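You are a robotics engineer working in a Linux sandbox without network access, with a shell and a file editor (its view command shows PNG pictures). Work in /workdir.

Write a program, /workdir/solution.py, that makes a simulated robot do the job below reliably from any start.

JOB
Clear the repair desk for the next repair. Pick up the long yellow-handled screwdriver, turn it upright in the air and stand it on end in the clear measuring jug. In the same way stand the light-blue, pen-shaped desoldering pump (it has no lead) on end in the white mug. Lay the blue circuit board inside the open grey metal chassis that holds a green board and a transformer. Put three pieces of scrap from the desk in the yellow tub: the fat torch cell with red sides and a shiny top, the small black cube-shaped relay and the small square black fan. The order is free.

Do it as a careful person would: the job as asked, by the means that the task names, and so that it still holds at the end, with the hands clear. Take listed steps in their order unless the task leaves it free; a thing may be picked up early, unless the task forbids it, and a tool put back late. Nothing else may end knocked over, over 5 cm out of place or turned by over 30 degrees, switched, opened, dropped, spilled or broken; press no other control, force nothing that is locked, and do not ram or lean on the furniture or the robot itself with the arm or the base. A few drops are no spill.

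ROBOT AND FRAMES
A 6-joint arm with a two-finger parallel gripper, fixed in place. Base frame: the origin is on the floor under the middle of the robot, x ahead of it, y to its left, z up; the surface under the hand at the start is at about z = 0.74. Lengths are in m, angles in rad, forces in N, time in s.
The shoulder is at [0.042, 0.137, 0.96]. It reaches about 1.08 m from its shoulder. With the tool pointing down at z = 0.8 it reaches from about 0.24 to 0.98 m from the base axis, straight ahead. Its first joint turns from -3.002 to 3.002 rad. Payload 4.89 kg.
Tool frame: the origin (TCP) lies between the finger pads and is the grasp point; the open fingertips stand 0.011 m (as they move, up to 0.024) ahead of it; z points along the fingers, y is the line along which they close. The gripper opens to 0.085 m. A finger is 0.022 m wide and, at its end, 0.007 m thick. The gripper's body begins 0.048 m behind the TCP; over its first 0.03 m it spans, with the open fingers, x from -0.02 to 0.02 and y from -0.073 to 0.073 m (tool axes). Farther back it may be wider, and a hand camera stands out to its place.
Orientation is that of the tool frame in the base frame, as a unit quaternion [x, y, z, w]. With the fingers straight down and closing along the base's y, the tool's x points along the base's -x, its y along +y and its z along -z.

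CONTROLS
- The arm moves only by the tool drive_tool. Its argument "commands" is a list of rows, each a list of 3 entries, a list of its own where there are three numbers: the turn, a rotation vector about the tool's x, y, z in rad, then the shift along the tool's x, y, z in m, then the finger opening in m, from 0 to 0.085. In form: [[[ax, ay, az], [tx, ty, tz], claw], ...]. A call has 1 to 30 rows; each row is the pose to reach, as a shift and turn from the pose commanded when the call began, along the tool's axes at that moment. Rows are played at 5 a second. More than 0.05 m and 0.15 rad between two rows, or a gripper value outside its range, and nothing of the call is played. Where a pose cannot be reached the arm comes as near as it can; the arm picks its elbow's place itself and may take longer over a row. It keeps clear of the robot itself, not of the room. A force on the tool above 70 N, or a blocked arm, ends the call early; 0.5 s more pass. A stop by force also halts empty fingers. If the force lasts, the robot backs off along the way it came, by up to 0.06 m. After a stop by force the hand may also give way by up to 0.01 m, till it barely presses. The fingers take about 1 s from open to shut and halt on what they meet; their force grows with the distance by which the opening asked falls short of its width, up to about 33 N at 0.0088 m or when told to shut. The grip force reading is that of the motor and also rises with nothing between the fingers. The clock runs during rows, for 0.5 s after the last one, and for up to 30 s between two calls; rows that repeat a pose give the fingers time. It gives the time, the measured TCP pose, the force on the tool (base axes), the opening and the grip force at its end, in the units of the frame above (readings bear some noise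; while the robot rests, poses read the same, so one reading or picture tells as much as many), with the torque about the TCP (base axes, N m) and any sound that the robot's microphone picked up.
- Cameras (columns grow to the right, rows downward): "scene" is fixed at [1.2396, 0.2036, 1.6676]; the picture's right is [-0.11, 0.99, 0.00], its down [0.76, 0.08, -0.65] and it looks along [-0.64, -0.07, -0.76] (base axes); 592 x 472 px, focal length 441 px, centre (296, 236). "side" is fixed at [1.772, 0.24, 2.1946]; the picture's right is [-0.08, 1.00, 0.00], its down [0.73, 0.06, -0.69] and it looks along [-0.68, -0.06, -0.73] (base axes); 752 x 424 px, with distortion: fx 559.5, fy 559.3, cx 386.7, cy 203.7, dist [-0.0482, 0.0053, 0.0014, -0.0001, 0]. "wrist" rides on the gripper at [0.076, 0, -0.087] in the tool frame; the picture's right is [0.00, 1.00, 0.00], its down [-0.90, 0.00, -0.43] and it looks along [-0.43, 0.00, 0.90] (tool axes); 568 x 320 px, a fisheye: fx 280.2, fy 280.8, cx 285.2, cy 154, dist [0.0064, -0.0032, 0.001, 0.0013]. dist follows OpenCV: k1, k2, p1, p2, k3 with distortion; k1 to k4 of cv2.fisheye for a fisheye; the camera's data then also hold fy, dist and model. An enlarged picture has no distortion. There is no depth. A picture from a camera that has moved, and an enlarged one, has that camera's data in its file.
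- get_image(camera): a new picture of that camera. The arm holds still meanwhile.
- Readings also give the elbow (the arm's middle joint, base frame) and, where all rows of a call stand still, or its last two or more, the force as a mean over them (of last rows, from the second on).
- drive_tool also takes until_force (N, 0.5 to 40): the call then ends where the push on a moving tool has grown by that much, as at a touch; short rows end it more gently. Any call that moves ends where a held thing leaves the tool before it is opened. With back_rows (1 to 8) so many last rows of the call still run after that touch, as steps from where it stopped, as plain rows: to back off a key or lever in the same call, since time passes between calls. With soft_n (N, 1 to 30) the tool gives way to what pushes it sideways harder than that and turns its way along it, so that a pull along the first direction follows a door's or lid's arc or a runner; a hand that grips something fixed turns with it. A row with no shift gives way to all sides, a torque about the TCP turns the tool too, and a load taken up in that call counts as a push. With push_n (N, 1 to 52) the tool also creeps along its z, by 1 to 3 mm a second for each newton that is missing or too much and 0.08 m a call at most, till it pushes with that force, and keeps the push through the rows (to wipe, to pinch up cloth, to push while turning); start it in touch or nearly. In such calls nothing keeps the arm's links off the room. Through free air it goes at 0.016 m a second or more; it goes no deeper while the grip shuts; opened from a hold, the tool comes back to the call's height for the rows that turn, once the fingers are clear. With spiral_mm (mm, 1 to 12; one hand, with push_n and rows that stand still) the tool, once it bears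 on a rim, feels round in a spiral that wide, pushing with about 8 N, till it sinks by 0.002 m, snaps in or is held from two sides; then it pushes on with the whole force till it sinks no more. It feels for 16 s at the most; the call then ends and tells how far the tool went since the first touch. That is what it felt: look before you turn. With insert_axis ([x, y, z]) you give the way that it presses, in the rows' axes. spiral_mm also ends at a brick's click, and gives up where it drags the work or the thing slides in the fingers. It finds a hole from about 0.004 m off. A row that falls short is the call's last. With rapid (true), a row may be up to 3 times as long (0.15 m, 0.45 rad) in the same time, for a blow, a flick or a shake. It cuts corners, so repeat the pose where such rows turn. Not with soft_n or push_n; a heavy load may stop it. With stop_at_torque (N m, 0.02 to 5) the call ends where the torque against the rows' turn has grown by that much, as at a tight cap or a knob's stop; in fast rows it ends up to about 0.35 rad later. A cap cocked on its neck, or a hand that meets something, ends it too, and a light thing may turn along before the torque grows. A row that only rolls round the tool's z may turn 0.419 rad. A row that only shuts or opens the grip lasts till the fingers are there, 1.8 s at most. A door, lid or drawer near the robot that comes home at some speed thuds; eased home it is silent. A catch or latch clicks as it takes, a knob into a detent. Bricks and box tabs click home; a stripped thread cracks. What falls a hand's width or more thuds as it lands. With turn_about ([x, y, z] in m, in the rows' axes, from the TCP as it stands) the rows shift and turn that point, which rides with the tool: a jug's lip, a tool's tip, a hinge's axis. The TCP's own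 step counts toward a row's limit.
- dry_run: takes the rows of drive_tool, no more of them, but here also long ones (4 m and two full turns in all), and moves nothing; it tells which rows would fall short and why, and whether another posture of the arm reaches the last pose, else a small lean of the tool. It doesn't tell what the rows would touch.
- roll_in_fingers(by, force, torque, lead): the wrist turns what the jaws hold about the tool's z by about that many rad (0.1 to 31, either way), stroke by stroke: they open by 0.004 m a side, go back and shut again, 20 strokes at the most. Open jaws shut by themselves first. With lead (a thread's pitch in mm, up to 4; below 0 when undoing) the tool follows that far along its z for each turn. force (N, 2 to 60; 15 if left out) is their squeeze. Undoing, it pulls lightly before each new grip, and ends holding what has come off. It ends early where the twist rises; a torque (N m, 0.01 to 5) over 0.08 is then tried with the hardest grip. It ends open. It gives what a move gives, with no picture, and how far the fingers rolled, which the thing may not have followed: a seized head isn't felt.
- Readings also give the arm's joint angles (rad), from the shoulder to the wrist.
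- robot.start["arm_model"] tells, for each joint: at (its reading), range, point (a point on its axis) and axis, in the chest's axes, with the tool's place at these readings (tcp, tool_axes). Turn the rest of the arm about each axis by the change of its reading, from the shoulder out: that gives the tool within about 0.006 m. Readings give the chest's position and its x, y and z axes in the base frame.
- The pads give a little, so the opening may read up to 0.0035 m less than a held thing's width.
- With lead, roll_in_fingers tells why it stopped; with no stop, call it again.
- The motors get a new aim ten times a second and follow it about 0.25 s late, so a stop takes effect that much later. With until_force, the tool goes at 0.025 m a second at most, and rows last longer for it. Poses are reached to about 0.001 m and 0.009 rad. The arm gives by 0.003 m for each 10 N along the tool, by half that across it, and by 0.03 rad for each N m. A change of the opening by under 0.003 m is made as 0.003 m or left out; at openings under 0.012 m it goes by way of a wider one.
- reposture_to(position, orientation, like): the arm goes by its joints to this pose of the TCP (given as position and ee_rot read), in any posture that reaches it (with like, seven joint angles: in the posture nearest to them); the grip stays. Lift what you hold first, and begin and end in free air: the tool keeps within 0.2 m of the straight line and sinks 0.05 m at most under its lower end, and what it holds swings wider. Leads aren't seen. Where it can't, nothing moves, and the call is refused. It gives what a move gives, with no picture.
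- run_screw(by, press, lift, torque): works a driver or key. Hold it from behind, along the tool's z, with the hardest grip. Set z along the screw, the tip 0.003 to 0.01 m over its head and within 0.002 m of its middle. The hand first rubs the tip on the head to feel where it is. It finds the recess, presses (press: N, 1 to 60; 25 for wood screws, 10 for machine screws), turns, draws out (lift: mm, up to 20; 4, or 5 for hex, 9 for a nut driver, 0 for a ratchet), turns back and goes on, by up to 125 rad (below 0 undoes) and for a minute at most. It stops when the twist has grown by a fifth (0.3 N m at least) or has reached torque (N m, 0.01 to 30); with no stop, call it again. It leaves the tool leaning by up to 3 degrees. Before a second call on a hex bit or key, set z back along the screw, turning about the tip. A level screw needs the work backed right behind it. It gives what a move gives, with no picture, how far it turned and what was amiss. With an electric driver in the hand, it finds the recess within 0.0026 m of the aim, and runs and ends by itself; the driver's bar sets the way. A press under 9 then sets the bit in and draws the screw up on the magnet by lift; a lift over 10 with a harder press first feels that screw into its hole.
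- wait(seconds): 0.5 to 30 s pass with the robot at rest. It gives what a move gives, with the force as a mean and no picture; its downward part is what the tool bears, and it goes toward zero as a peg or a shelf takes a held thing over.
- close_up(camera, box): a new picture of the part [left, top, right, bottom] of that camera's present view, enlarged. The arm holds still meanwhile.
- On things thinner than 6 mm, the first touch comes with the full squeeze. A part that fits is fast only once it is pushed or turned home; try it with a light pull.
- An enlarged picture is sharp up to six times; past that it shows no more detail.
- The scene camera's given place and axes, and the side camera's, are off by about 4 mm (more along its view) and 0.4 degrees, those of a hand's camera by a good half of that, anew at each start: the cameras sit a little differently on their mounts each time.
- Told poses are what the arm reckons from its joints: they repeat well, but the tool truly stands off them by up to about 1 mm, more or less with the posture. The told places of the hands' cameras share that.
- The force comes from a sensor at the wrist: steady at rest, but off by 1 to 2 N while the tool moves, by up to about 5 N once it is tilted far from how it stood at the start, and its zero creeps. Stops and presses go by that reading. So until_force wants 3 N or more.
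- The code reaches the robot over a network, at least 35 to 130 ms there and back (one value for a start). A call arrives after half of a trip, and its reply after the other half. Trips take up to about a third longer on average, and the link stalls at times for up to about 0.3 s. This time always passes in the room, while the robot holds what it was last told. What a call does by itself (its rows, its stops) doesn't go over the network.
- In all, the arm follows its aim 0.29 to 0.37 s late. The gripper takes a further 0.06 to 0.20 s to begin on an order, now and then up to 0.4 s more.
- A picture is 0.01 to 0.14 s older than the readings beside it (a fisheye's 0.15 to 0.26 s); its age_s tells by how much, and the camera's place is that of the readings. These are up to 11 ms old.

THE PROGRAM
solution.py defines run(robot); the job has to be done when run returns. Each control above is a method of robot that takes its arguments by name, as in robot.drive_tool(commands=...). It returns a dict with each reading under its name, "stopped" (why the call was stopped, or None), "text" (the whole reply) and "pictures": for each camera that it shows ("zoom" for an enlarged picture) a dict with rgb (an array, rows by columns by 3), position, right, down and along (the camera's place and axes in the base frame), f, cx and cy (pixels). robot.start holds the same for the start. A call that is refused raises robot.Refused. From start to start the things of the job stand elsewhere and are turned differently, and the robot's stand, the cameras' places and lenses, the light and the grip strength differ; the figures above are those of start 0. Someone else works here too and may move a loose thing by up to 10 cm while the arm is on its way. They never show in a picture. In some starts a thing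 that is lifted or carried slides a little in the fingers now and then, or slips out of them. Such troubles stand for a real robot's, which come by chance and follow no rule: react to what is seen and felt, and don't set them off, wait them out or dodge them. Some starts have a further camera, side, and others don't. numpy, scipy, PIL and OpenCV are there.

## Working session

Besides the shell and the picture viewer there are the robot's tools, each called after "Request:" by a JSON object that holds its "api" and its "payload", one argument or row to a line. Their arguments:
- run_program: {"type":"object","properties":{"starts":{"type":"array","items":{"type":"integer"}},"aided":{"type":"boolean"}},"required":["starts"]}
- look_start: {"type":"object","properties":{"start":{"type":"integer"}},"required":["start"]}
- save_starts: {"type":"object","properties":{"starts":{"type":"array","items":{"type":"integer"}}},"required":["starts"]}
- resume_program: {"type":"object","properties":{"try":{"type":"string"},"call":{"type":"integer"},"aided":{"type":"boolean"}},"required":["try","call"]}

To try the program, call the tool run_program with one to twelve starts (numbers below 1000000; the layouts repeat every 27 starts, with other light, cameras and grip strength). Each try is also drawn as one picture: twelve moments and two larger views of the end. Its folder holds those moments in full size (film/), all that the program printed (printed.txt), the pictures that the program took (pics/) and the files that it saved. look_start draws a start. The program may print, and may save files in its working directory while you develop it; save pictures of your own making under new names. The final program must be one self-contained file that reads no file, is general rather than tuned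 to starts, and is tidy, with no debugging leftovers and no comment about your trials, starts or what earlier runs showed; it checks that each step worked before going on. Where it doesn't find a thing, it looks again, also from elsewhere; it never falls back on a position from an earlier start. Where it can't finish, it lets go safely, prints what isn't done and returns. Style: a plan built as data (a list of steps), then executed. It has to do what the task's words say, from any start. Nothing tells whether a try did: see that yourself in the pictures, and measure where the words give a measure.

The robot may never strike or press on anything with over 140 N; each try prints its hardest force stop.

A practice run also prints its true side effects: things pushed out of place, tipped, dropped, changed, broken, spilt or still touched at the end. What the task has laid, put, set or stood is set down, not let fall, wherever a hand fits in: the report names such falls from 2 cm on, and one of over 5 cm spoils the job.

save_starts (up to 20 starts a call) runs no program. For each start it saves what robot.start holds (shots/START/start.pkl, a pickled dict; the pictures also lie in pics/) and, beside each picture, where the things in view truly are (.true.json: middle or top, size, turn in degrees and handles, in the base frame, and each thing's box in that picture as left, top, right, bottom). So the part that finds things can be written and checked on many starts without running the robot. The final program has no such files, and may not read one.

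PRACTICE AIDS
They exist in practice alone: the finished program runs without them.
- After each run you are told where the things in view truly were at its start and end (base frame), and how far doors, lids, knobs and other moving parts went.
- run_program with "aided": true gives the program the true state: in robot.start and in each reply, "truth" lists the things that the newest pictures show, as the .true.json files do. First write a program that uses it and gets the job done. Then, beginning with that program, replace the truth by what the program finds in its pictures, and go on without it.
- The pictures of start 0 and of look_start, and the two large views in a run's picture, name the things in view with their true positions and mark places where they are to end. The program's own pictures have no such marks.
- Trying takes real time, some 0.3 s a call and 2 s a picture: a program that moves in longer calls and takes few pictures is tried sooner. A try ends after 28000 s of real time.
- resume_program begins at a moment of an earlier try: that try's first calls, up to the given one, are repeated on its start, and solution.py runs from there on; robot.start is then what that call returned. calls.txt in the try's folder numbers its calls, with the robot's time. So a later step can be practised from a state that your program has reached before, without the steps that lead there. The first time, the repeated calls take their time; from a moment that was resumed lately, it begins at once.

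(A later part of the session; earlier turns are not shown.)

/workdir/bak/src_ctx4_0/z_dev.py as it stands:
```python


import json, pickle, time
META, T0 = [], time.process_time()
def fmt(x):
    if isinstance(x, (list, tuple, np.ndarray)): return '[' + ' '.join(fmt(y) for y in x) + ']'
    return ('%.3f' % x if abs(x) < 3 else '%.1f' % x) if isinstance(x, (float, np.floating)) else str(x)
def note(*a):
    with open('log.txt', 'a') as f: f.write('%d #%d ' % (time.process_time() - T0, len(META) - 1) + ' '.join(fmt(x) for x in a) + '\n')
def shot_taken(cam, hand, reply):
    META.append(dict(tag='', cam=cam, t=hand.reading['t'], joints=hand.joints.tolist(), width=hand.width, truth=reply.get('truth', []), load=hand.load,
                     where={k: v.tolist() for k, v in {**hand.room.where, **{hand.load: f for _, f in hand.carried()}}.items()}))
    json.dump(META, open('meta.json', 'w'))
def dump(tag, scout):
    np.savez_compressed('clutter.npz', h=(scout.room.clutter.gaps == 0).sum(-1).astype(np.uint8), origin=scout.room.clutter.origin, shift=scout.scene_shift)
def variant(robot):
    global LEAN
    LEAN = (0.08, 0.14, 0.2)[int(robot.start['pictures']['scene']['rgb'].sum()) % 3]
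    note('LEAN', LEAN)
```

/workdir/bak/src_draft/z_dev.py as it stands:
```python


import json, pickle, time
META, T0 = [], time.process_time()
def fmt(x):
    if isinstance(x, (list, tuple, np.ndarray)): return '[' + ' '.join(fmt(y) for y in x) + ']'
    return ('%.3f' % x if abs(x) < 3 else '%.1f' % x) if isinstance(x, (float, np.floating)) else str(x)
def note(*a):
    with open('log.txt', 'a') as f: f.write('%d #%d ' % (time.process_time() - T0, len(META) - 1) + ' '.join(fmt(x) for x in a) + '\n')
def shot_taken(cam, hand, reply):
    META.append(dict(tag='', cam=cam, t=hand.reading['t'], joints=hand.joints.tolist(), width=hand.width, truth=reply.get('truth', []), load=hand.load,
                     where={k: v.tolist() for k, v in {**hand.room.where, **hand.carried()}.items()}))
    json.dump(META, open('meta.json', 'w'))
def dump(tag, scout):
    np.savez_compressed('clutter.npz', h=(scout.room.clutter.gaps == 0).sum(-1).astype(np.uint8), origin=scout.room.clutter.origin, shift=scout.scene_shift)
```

```bash
cd /workdir; python3 lg.py 015; cat runs/015*/printed.txt
```

```text
== 015_start33 lean 0.150 bo126 fa207 ce276 re323 sc396 pu451
#15 cand cabinet [[[1.038 .233] .348] [[.216 -.197] .216] [[.216 -.293] .209]]
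#21 load board [-.035 1.871 -.404] [-.005 .033 -.029] .559 .461 .054
#22 load board [-.203 -.413 1.467] [.002 .012 -.018] .541 .361 .054
#22 track chassis [.311] [-.077 -1.200] .434
#26 SLIDE fan inf .850 [-.045 .078]
#29 slid [-1.100 -.700 .500]
#34 load fan [-.496 1.201 1.724] [-.008 -.003 -.004] .564 .478 .060
#40 track cell [1.000] [13.1 -30.1] .793
#40 SETBACK 225.9 the cell has been moved
#48 load cell [.762 -1.320 .648] [.011 .002 -.013] .468 .333 .034
#57 load relay [-3.4 .199 3.9] [-.017 -.009 -.011] .707 .497 .030
#62 near jug 2 [[[.770 -.079] .478]]
#63 near jug 3 [[[.771 -.078] .453]]
#71 load screwdriver [1.126 .697 .495] [.003 .017 .007] .698 .543 .024
#73 done? screwdriver .386 [-.019 .003 .104] [-.964 -.051 -.263]
#83 load pump [.801 .869 .153] [-.010 .003 -.014] .594 .481 .019
== 015_start34 lean 0.100 bo117 fa195 ce243 re290 sc355 pu405
#15 cand cabinet [[[.939 .483] .332]]
#21 load board [.613 -.476 -.176] [.044 .014 .017] .551 .341 .054
#22 load board [-.425 3.0 1.576] [.033 -.071 -.014] .575 .311 .054
#28 track fan [1.000] [-.628 4.3] .094
#28 SETBACK 140.7 the fan has been moved
#47 done? cell .445 [.036 -.008 .001] [.018 .014 1.000]
#53 load relay [.904 -.213 .488] [.009 -.019 .001] .608 .510 .022
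#54 load relay [-.461 1.639 .899] [-.014 -.103 .058] .572 .415 .022
#66 load screwdriver [-.703 .147 -1.370] [-.006 -.061 -.009] .680 .552 .024
#77 load pump [.383 -.734 .450] [.012 -.013 .013] .748 .600 .019
#79 load pump [.356 1.087 -.146] [-.023 .015 -.011] .598 .413 .019
== 015_start37 lean 0.100 bo143 fa186 ce233 re280 sc343 pu399
#15 cand cabinet [[[.861 -.604] .361]]
#19 track board [1.000] [6.3 3.3] .132
#19 SETBACK 88.9 the board has been moved
#27 load board [-.336 -.556 -.287] [-.021 -.036 .010] .531 .379 .054
#53 load relay [-2.070 -1.394 1.773] [.003 .010 .011] .723 .598 .030
#64 load screwdriver [-.238 -.042 -2.296] [-.009 .013 -.001] .738 .622 .024
#66 load screwdriver [-.017 .854 5.4] [-.016 -.020 .016] .541 .306 .024
#68 load screwdriver [.006 -.330 -.430] [.012 .010 -.013] .609 .482 .024
#69 track jug [.323] [-8.9 1.281] .507
#80 load pump [-.683 -.100 -1.613] [-.001 .049 -.012] .548 .442 .019
== 015_start38 lean 0.150 bo184 fa228 ce275 re318 sc370 pu426
#15 cand cabinet [[[.567 .895] .374]]
#20 stop 100.0 row 9: the held thing left the tool [-.700 2.000 1.200] [.821 .461 .828] .038
#20 SETBACK 101.5 the board slipped out of the fingers
#25 stop 127.8 row 7: the held thing left the tool [-.400 1.900 .400] [.808 .469 .828] .016
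#25 SETBACK 129.4 the board slipped out of the fingers
#31 load board [1.531 .639 .256] [-.035 -.015 -.026] .560 .435 .054
#32 load board [-.633 -.488 2.978] [-.005 -.010 .011] .516 .388 .054
#32 track chassis [.305] [-.327 -1.006] .418
#49 load cell [-.688 -1.560 .969] [-.004 .002 -.008] .676 .514 .034
#58 load relay [-1.250 1.836 2.040] [.019 .035 -.026] .606 .479 .030
#63 grasp [-.198 -.070 -.978] .047 2.218 None
#63 grasp [.198 .070 -.978] .047 2.224 None
#63 grasp [.386 -.140 -.912] .035 2.398 .157
#80 load pump [-.107 -1.895 .084] [.056 -.001 -.058] .671 .437 .019
#82 load pump [-.507 .603 -.469] [-.026 .004 .020] .645 .498 .019
== 015_start41 lean 0.100 bo132 fa188 ce238 re315 sc406 pu516
#23 load board [-.200 .667 -.464] [-.010 -.019 -.021] .371 .329 .069
#25 done? board .387 [.062 -.040 .024] [.012 -.042 .999]
#26 done? board .405 [.061 -.037 .019] [.014 .067 .998]
#42 load cell [.733 -.784 .471] [-.006 .006 -.050] .488 .392 .034
#48 track relay [1.000] [6.2 20.4] .309
#48 SETBACK 261.8 the relay has been moved
#56 load relay [.483 -1.000 3.8] [.025 -.140 .014] .676 .386 .030
#61 grasp [.199 .000 -.980] .047 2.083 None
#61 grasp [-.199 -.000 -.980] .047 2.093 None
#61 grasp [-.000 -.140 -.990] .035 2.695 None
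#61 grasp [.000 .140 -.990] .035 2.703 None
#61 SLIDE screwdriver inf .000 [.000 .090]
#64 slid [.000 -.700 -.200]
#70 load screwdriver [-.866 .401 .496] [-.023 -.019 -.007] .724 .639 .024
#73 track jug [.479] [-5.2 .553] .392
#77 grasp [.000 .000 -1.000] .043 .583 None
#80 track pump [.936] [1.683 -9.0] .636
#80 SETBACK 439.0 the pump has been moved
#82 near mug 2 [[[.335 .335] .494]]
#83 grasp [.000 .000 -1.000] .043 .622 None
#86 track pump [.580] [17.2 8.7] .094
#86 SETBACK 464.4 the pump has been moved
#88 grasp [.000 .000 -1.000] .043 .606 None
#93 load pump [.553 2.953 1.522] [-.099 .003 -.021] .661 .293 .019
#95 load pump [1.574 .522 -1.833] [-.009 .003 -.000] .607 .453 .019
== 015_start43 lean 0.050 bo150 fa203 ce273 re327 sc608 pu664
#15 cand cabinet [[[.988 .330] .348] [[.977 .577] .193] [[.980 .496] .191]]
#19 track board [1.000] [-23.8 -11.7] .122
#19 SETBACK 89.7 the board has been moved
#27 load board [.756 -.295 -.423] [.027 -.021 -.002] .504 .408 .054
#28 load board [-.247 -.381 -.440] [-.028 -.029 -.004] .507 .419 .054
#28 track chassis [.439] [-2.348 .717] .413
#36 load fan [-.170 2.160 .557] [.005 -.008 -.002] .525 .409 .060
#37 load fan [1.772 .237 .339] [.003 .007 .007] .496 .369 .060
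#46 load cell [.246 .266 1.038] [.001 -.001 -.002] .453 .381 .033
#46 down .016 [.300 -.300 .100]
#49 load cell [-.363 -1.406 1.532] [.007 .019 .010] .634 .480 .033
#59 load relay [-2.074 -1.645 1.619] [.087 -.124 .035] .594 .218 .022
#63 near jug 1 [[[.720 .018] .495]]
#64 near jug 2 [[[.721 .018] .470]]
#65 near jug 3 [[[.721 .018] .425]]
#82 near jug 1 [[[.720 .016] .480]]
#83 near jug 2 [[[.720 .017] .443]]
#84 near jug 3 [[[.720 .017] .432]]
#84 SETBACK 397.6 the jug is not to be found
#85 near jug 1 [[[.720 .017] .452] [[.656 -.124] .271]]
#86 near jug 2 [[[.722 .015] .436]]
#87 near jug 3 [[[.720 .016] .425]]
#105 near jug 2 [[[.721 .019] .440]]
#106 near jug 3 [[[.721 .019] .429]]
#106 SETBACK 472.7 the jug is not to be found
#107 near jug 1 [[[.723 .016] .474]]
#108 near jug 2 [[[.723 .016] .439] [[.681 .124] .211]]
#109 near jug 3 [[[.722 .016] .411]]
#126 near jug 1 [[[.723 .017] .457]]
#127 near jug 2 [[[.722 .018] .448]]
#128 near jug 3 [[[.722 .018] .428]]
#128 SETBACK 543.7 the jug is not to be found
#129 near jug 1 [[[.721 .017] .451]]
#130 near jug 2 [[[.722 .016] .439]]
#131 near jug 3 [[[.722 .016] .441]]
#139 load screwdriver [-.723 -.137 -1.614] [.007 -.001 -.007] .675 .587 .024
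== 015_start44 lean 0.100 bo145 fa198 ce248 re292 sc357 pu584
#15 cand cabinet [[[.535 .858] .379] [[.248 1.148] .218]]
#15 cand fan [[[.885 .561] .344]]
#19 track board [1.000] [22.9 -15.9] .154
#19 SETBACK 87.9 the board has been moved
#26 load board [1.052 .130 2.173] [.007 .006 .018] .533 .400 .069
#31 near fan 1 [[[.884 .564] .430]]
#32 near fan 2 [[[.884 .564] .480]]
#50 grasp [-.475 -.140 -.869] .053 2.050 1.480
#54 load relay [-3.5 .185 3.7] [.010 .007 -.044] .716 .614 .031
#55 load relay [.335 .404 .577] [.020 .006 -.008] .646 .532 .031
#56 track tub [.508] [-.244 5.5] .715
#58 near jug 1 [[[.565 .449] .484]]
#59 near jug 2 [[[.565 .449] .444]]
#60 near jug 3 [[[.565 .453] .473]]
#66 load screwdriver [-.228 .588 .621] [-.002 -.016 -.019] .671 .574 .024
#68 load screwdriver [-.429 -1.098 3.8] [.007 -.101 .014] .623 .369 .024
#70 track jug [.348 .990] [.139 -3.9] .362
#73 near mug 1 [[[.271 .198] .416]]
#74 near mug 2 [[[.272 .195] .449]]
#75 near mug 3 [[[.272 .195] .390]]
#92 near mug 1 [[[.273 .195] .404]]
#93 near mug 2 [[[.273 .195] .443]]
#94 near mug 3 [[[.272 .194] .387]]
#94 SETBACK 414.5 the mug is not to be found
#95 near mug 1 [[[.270 .197] .454] [[.362 .100] .307]]
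#96 near mug 2 [[[.270 .197] .417] [[.354 .105] .248]]
#97 near mug 3 [[[.269 .197] .377]]
#114 near mug 1 [[[.272 .197] .411]]
#115 near mug 2 [[[.271 .197] .371]]
#116 near mug 3 [[[.270 .197] .401]]
#116 SETBACK 483.5 the mug is not to be found
#117 near mug 1 [[[.270 .193] .446]]
#118 near mug 2 [[[.272 .195] .447]]
#119 near mug 3 [[[.270 .197] .407]]
#136 near mug 1 [[[.270 .193] .388]]
#143 load pump [-1.138 2.239 2.625] [-.011 -.010 .042] .523 .400 .019
#145 load pump [-2.858 .098 1.004] [.004 .132 -.029] .425 .189 .019
== 015_start52 lean 0.150 bo117 fa190 ce242 re330 sc386 pu442
#15 cand cabinet [[[.704 .868] .230] [[.504 .960] .217] [[.418 1.046] .211]]
#22 load board [-.195 -.580 -.241] [.050 -.010 -.000] .545 .405 .054
#26 SLIDE tub 5.0 .613 [-.033 .019]
#27 track tub [.826] [-54.0 9.4] .810
#27 SETBACK 137.2 the tub has been moved
#29 grasp [-.247 -.000 -.969] .083 .282 2.915
#29 grasp [.247 .000 -.969] .083 .305 7.0
#29 grasp [-.478 .070 -.875] .083 .813 2.700
#29 grasp [.478 -.070 -.875] .083 .833 3.1
#33 placing 3.5 [-.013 .002 .039] [-.019 -.132 .991] .000 [-.375 -.014 -.927]
#34 load fan [-.509 .335 1.073] [-.002 -.009 .085] .549 .461 .060
#38 grasp [-.000 .000 -1.000] .057 .082 2.874
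#42 placing 2.422 [-.029 -.001 .033] [-.211 -.065 .975] .012 [.451 .022 -.892]
#47 grasp [-.125 -.000 -.992] .053 .225 2.604
#47 grasp [-.000 .000 -1.000] .046 .369 2.422
#51 load relay [-1.276 -.978 .094] [-.004 .007 -.051] .571 .419 .022
#52 load relay [-.509 .509 .573] [-.027 -.005 -.002] .629 .487 .022
#53 track tub [.632] [-9.6 4.9] .673
#55 load relay [1.034 1.651 3.7] [.071 -.018 -.026] .576 .286 .022
#56 load relay [.401 2.103 1.251] [.041 -.020 .017] .617 .497 .022
#57 track tub [.688] [-11.4 2.605] .632
#61 track tub [.651] [-6.3 -1.997] .599
#72 load screwdriver [1.605 1.796 -3.9] [.003 -.002 -.010] .708 .435 .024
#82 load pump [.250 2.360 .644] [.008 -.003 -.020] .729 .606 .020
#84 load pump [2.803 .118 -2.087] [-.026 -.044 .003] .598 .423 .019
#84 track mug [.312 1.000] [.499 -.220] .422
```

```bash
cd /workdir && wc -l src/*.py && cat build.sh
```

```text
  108 src/a_head.py
   96 src/b_arm.py
   79 src/c_solid.py
  149 src/d_shapes.py
  142 src/e_plan.py
  111 src/g_vision.py
  147 src/h_find.py
  249 src/i_poses.py
  108 src/i_zhand.py
  182 src/j_look.py
  233 src/k_work.py
   26 src/probe_lib.py
   22 src/x_creep.py
    1 src/x_frames.py
   19 src/x_grip.py
    7 src/x_handpic.py
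   50 src/x_probe.py
   36 src/x_survey.py
   29 src/x_touch.py
   22 src/z_dev.py
 1816 total
#!/bin/bash
# ./build.sh -> dev build (lib.py + solution.py);  ./build.sh final -> solution.py without DEV lines
cd /workdir; cat src/[a-n]_*.py src/z_dev.py > lib.py
if [ "$1" = final ]; then cat src/[a-n]_*.py | grep -v '# DEV$' > solution.py; else cp lib.py solution.py; fi
python3 -c "import solution"
```

```bash
cd /workdir && cat src/a_head.py src/b_arm.py src/c_solid.py
```

```text
"""Clear the repair desk: find each thing in the pictures, carry it clear of the room and set it down in its place."""
from contextlib import contextmanager, suppress
from dataclasses import dataclass, field
from functools import cached_property, partial
from operator import itemgetter

import cv2
import numpy as np
from scipy import ndimage
from scipy.spatial.transform import Rotation

DESK = 0.74
HIGH = 1.25
UP = np.array([0.0, 0.0, 1.0])
OPEN = 0.085
GRID = 0.005
RANDOM = np.random.default_rng(0)


class Setback(Exception):
    """A step did not go as it should; it may be tried again."""


class Blocked(Setback):
    """There is no clear way to a posture."""


# ---------------------------------------------------------------- poses (4 x 4 matrices, or stacks of them)

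def pose(position=(0, 0, 0), axes=np.eye(3)):
    position, axes = np.asarray(position, float), np.asarray(axes, float)
    out = np.zeros(np.broadcast_shapes(position.shape[:-1], axes.shape[:-2]) + (4, 4))
    out[..., :3, :3], out[..., :3, 3], out[..., 3, 3] = axes, position, 1
    return out


def turn(axis, angle):
    """The pose that turns by angle about 'x', 'y' or 'z'."""
    vectors = np.multiply.outer(angle, np.eye(3)['xyz'.index(axis)])
    return pose(axes=Rotation.from_rotvec(vectors.reshape(-1, 3)).as_matrix().reshape(np.shape(angle) + (3, 3)))


def at(x, y, z=0.0):
    return pose(np.stack(np.broadcast_arrays(x, y, z), -1))


def twisted(vectors):
    return pose(axes=Rotation.from_rotvec(vectors).as_matrix())


def on_desk(x, y, yaw=0.0):
    return at(x, y, DESK) @ turn('z', yaw)


def inverse(frame):
    back = np.swapaxes(frame[..., :3, :3], -1, -2)
    return pose(-(back @ frame[..., :3, 3:])[..., 0], back)


def rotated(frame, vectors):
    return np.asarray(vectors, float) @ np.swapaxes(frame[..., :3, :3], -1, -2)


def placed(frame, points):
    origin = frame[..., :3, 3]
    return rotated(frame, points) + (origin if np.ndim(points) == 1 else origin[..., None, :])


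def length(vectors):
    return np.sqrt(np.einsum('...i,...i', vectors, vectors))


def apart(frame, other):
    return length(frame[..., :3, 3] - other[..., :3, 3])


def unit(vectors):
    vectors = np.asarray(vectors, float)
    return vectors / np.maximum(length(vectors), 1e-9)[..., None]


def turn_vector(frame):
    return Rotation.from_matrix(frame[..., :3, :3]).as_rotvec()


def between(start, end, count):
    """Poses on the straight way from start (left out) to end."""
    change, share = inverse(start) @ end, np.arange(1, count + 1)[:, None] / count
    return start @ pose(share * change[:3, 3]) @ twisted(share * turn_vector(change))


def ramp(values, zero, one):
    return np.clip((values - zero) / (one - zero), 0, 1)


def mean_of(values, weights):
    return (values * weights).sum(-1) / (weights.sum(-1) + 1e-12)


def combinations(*choices):
    """Every combination of the choices, one flat array for each."""
    return [axis.ravel() for axis in np.meshgrid(*choices, indexing='ij')]


def round_angles(count):
    return np.arange(count) * 2 * np.pi / count


# ---------------------------------------------------------------- the arm's geometry

SHOULDER = np.array([0.06, 0.0, 0.96])
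UPPER_ARM, FOREARM, SIDE_STEP, WRIST_LINK, TOOL = 0.425, 0.392, 0.134, 0.1, 0.242
JOINT_LOW = np.array([-2.9, -1.5, 0.12, -1.08, -2.85, -3.0])
JOINT_HIGH = np.array([2.9, 1.85, 2.78, 4.7, 2.85, 3.0])
CAMERA = pose([0.076, 0, -0.087], np.array([[0, 1, 0], [-0.9026, 0, -0.4304], [-0.4304, 0, 0.9026]]).T)


def arm_plane(base_angle):
    c, s = np.cos(base_angle), np.sin(base_angle)
    return np.stack([c, s, 0 * c], -1), np.stack([-s, c, 0 * c], -1)


def skeleton(joints):
    """The tool's pose, the elbow, the wrist, the wrist link's direction and the side of the arm's plane."""
    ahead, side = arm_plane(joints[..., 0])
    lift, bend, pitch, swing, roll = (joints[..., k, None] for k in range(1, 6))
    elbow = SHOULDER + UPPER_ARM * (np.sin(lift) * ahead + np.cos(lift) * UP)
    wrist = elbow + FOREARM * (np.sin(lift + bend) * ahead + np.cos(lift + bend) * UP)
    link = np.cos(lift + bend - pitch) * ahead - np.sin(lift + bend - pitch) * UP
    z = np.sin(swing) * np.cross(side, link) + np.cos(swing) * side
    x = -np.cos(roll) * link - np.sin(roll) * np.cross(z, link)
    tool = pose(wrist + SIDE_STEP * side + WRIST_LINK * link + TOOL * z, np.stack([x, np.cross(z, x), z], -1))
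    return tool, elbow, wrist, link, side


def tool_pose(joints):
    return skeleton(joints)[0]


def joints_for(tool, flip=1):
    """Joint angles that give the tool's pose, with the wrist link outward (flip 1) or inward; NaN where none do."""
    x, z = tool[..., :3, 0], tool[..., :3, 2]
    centre = tool[..., :3, 3] - TOOL * z - SHOULDER
    with np.errstate(invalid='ignore', divide='ignore'):
        base = np.arctan2(centre[..., 1], centre[..., 0]) - np.arcsin(SIDE_STEP / length(centre[..., :2]))
        ahead, side = arm_plane(base)
        swing = flip * np.arccos((z * side).sum(-1))
        link = np.cross(z, side) / np.sin(swing)[..., None]
        roll = np.arctan2(-(x * np.cross(z, link)).sum(-1), -(x * link).sum(-1))
        wrist = centre - WRIST_LINK * link
        out, high = (wrist * ahead).sum(-1), wrist[..., 2]
        bend = np.arccos((out ** 2 + high ** 2 - UPPER_ARM ** 2 - FOREARM ** 2) / (2 * UPPER_ARM * FOREARM))
        lift = np.arctan2(out, high) - np.arctan2(FOREARM * np.sin(bend), UPPER_ARM + FOREARM * np.cos(bend))
        pitch = (lift + bend - np.arctan2(-link[..., 2], (link * ahead).sum(-1)) + 1.3) % (2 * np.pi) - 1.3
        joints = np.stack([base, lift, bend, pitch, swing, roll], -1)
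        allowed = np.all((joints > JOINT_LOW) & (joints < JOINT_HIGH), -1) & (np.abs(swing) > 0.3)
    return np.where(allowed[..., None], joints, np.nan)


def finger_swing(width):
    return np.arcsin((width / 2 - 0.0055) / 0.0575)


def fingertip(width):
    """How far the fingertips stand ahead of the TCP at this opening."""
    return 0.0575 * np.cos(finger_swing(width)) - 0.033


def beads(start, end, radius, count):
    """A row of spheres (x, y, z, radius); the last axis but one runs along the row."""
    centres = np.moveaxis(np.linspace(start, end, count), 0, -2)
    return np.concatenate([centres, np.full(centres.shape[:-1] + (1,), radius)], -1)


def hand_spheres(width):
    """The gripper with its finger links and its camera, in the tool's frame."""
    swing, tip, pad = finger_swing(width), fingertip(width), width / 2
    knuckle = (0.0306 + 0.0317 * np.cos(0.58 - swing), -0.0835 + 0.0317 * np.sin(0.58 - swing))
    parts = []
    for x in (-1, 0, 1):
        parts += [beads((0.0075 * x, pad + 0.0035, tip - 0.0035), (0.0075 * x, pad + 0.0035, tip - 0.032), 0.004, 5),
                  beads((0.008 * x, pad + 0.0257, tip - 0.051), (0.008 * x, *knuckle), 0.0065, 7)]
    for x in (-1, 1):
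        parts += [beads((0.012 * x, pad + 0.009, tip - 0.045), (0.012 * x, 0.0132, -0.07), 0.008, 4),
                  beads((0.016 * x, 0.016, -0.078), (0.016 * x, 0.016, -0.095), 0.021, 2)]
    parts += [beads((0, pad + 0.007, tip - 0.013), (0, pad + 0.007, tip - 0.035), 0.007, 3),
              beads((0.08, 0.008, -0.092), (0.085, 0.008, -0.1), 0.019, 2),
              beads((-0.045, 0.008, -0.088), (-0.045, 0.008, -0.105), 0.016, 2)]
    half = np.concatenate(parts)
    return np.concatenate([half, half * (1, -1, 1, 1), beads((0, 0, -0.115), (0, 0, -0.265), 0.043, 7),
                           beads((0.05, 0, -0.11), (0.062, 0, -0.104), 0.009, 2)])


def link_spheres(joints):
    """Spheres round the upper arm (the first 12), the forearm (the next 12) and the wrist."""
    _, elbow, wrist, link, side = skeleton(joints)
    bend = wrist + SIDE_STEP * side
    return np.concatenate([beads(SHOULDER + 0.138 * side, elbow + 0.138 * side, 0.06, 10),
                           beads(elbow + 0.07 * side, elbow + 0.01 * side, 0.06, 2),
                           beads(elbow + 0.007 * side, wrist + 0.007 * side, 0.066, 12),
                           beads(wrist - 0.015 * side, bend, 0.048, 6),
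                           beads(bend - 0.022 * link, bend + 0.075 * link, 0.048, 4)], -2)


# ---------------------------------------------------------------- solids

COLOURS = [None, 'yellow', 'wood', 'green', 'cyan', 'blue', 'red', 'slate', 'black', 'white', 'print']


@dataclass
class Part:
    """A box, cylinder or cone about its own z: half sizes at its foot and top, with rounded corners."""
    foot: tuple
    span: tuple
    colour: str = None
    top: tuple = None
    rounding: float = 0.0
    wall: float = 0.0
    frame: np.ndarray = field(default_factory=pose)
    lid: str = None
    weight: float = 1.0

    def __post_init__(self):
        self.foot = np.broadcast_to(self.foot, 2).astype(float)
        self.top = self.foot if self.top is None else np.broadcast_to(self.top, 2).astype(float)

    def distance(self, points):
        """Distance from points, given in the frame of the thing that this is part of."""
        local = placed(inverse(self.frame), points)
        height, (low, high) = local[..., 2], self.span
        half = self.foot + np.clip((height - low) / (high - low), 0, 1)[..., None] * (self.top - self.foot)
        if self.rounding == 1:
            scaled = (np.abs(local[..., :2]) + 1e-6) / half
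            across = length(scaled) * (length(scaled) - 1) / length(scaled / half)
        else:
            corner = self.rounding * self.top.min()
            beyond = np.abs(local[..., :2]) - half + corner
            across = corner_distance(beyond[..., 0], beyond[..., 1]) - corner
        along = np.maximum(low - height, height - high)
        if not self.wall:
            return corner_distance(across, along)
        return corner_distance(np.abs(across + self.wall / 2) - self.wall / 2, along)

    def outline(self):
        """The corner points round the foot and round the top."""
        quarter, share = combinations(np.arange(4), (np.arange(5) + 0.5) / 5 if self.rounding else [0.5])
        angle = (quarter + share) * np.pi / 2
        way = np.stack([np.cos(angle), np.sin(angle)], -1)
        rings = []
        for half, height in zip((self.foot, self.top), self.span):
            corner = self.rounding * half
            rings.append(placed(self.frame, np.c_[np.sign(way) * (half - corner) + corner * way, 0 * angle + height]))
        return rings

    def samples(self):
        """Edge samples (point, run, the normals of both faces, crease, colour) and face samples (point, area, colour)."""
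        foot, top = self.outline()
        up, middle = self.frame[:3, 2], top.mean(0)
        colour, lid = COLOURS.index(self.colour), COLOURS.index(self.lid or self.colour)
        next_foot, next_top = np.roll(foot, -1, 0), np.roll(top, -1, 0)
        areas = np.cross(next_top - foot, top - next_foot) / 2
        edges, faces = [], []
        for k, side in enumerate(unit(areas)):
            for a, b, other, crease in ((top[k], next_top[k], up, 1.0 if self.wall else 0.4),
                                        (foot[k], next_foot[k], -up, 0.4),
                                        (foot[k], top[k], unit(areas[k - 1]), 0.0 if self.rounding else 0.2)):
                count = int(np.clip(np.sqrt(length(b - a) / 0.002), 1, 16))
                edges += [(a + (b - a) * (n + 0.5) / count, self.weight * (b - a) / count, side, other, crease, colour)
                          for n in range(count)]
            steps = (0.14, 0.5, 0.86)
            columns = steps if length(next_top[k] - top[k]) > 0.015 else (0.5,)
            wedge, share = np.cross(top[k] - middle, next_top[k] - middle) / 2, self.weight / 3 / len(columns)
            for across, step in zip(*combinations(columns, steps)):
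                low, high = foot[k] + across * (next_foot[k] - foot[k]), top[k] + across * (next_top[k] - top[k])
                faces += [(low + step * (high - low), share * areas[k], colour),
                          (middle + np.sqrt(step) * (high - middle), share * wedge, lid)]
        return edges, [face for face in faces if face[2]]


def corner_distance(a, b):
    return np.hypot(np.maximum(a, 0), np.maximum(b, 0)) + np.minimum(np.maximum(a, b), 0)
```

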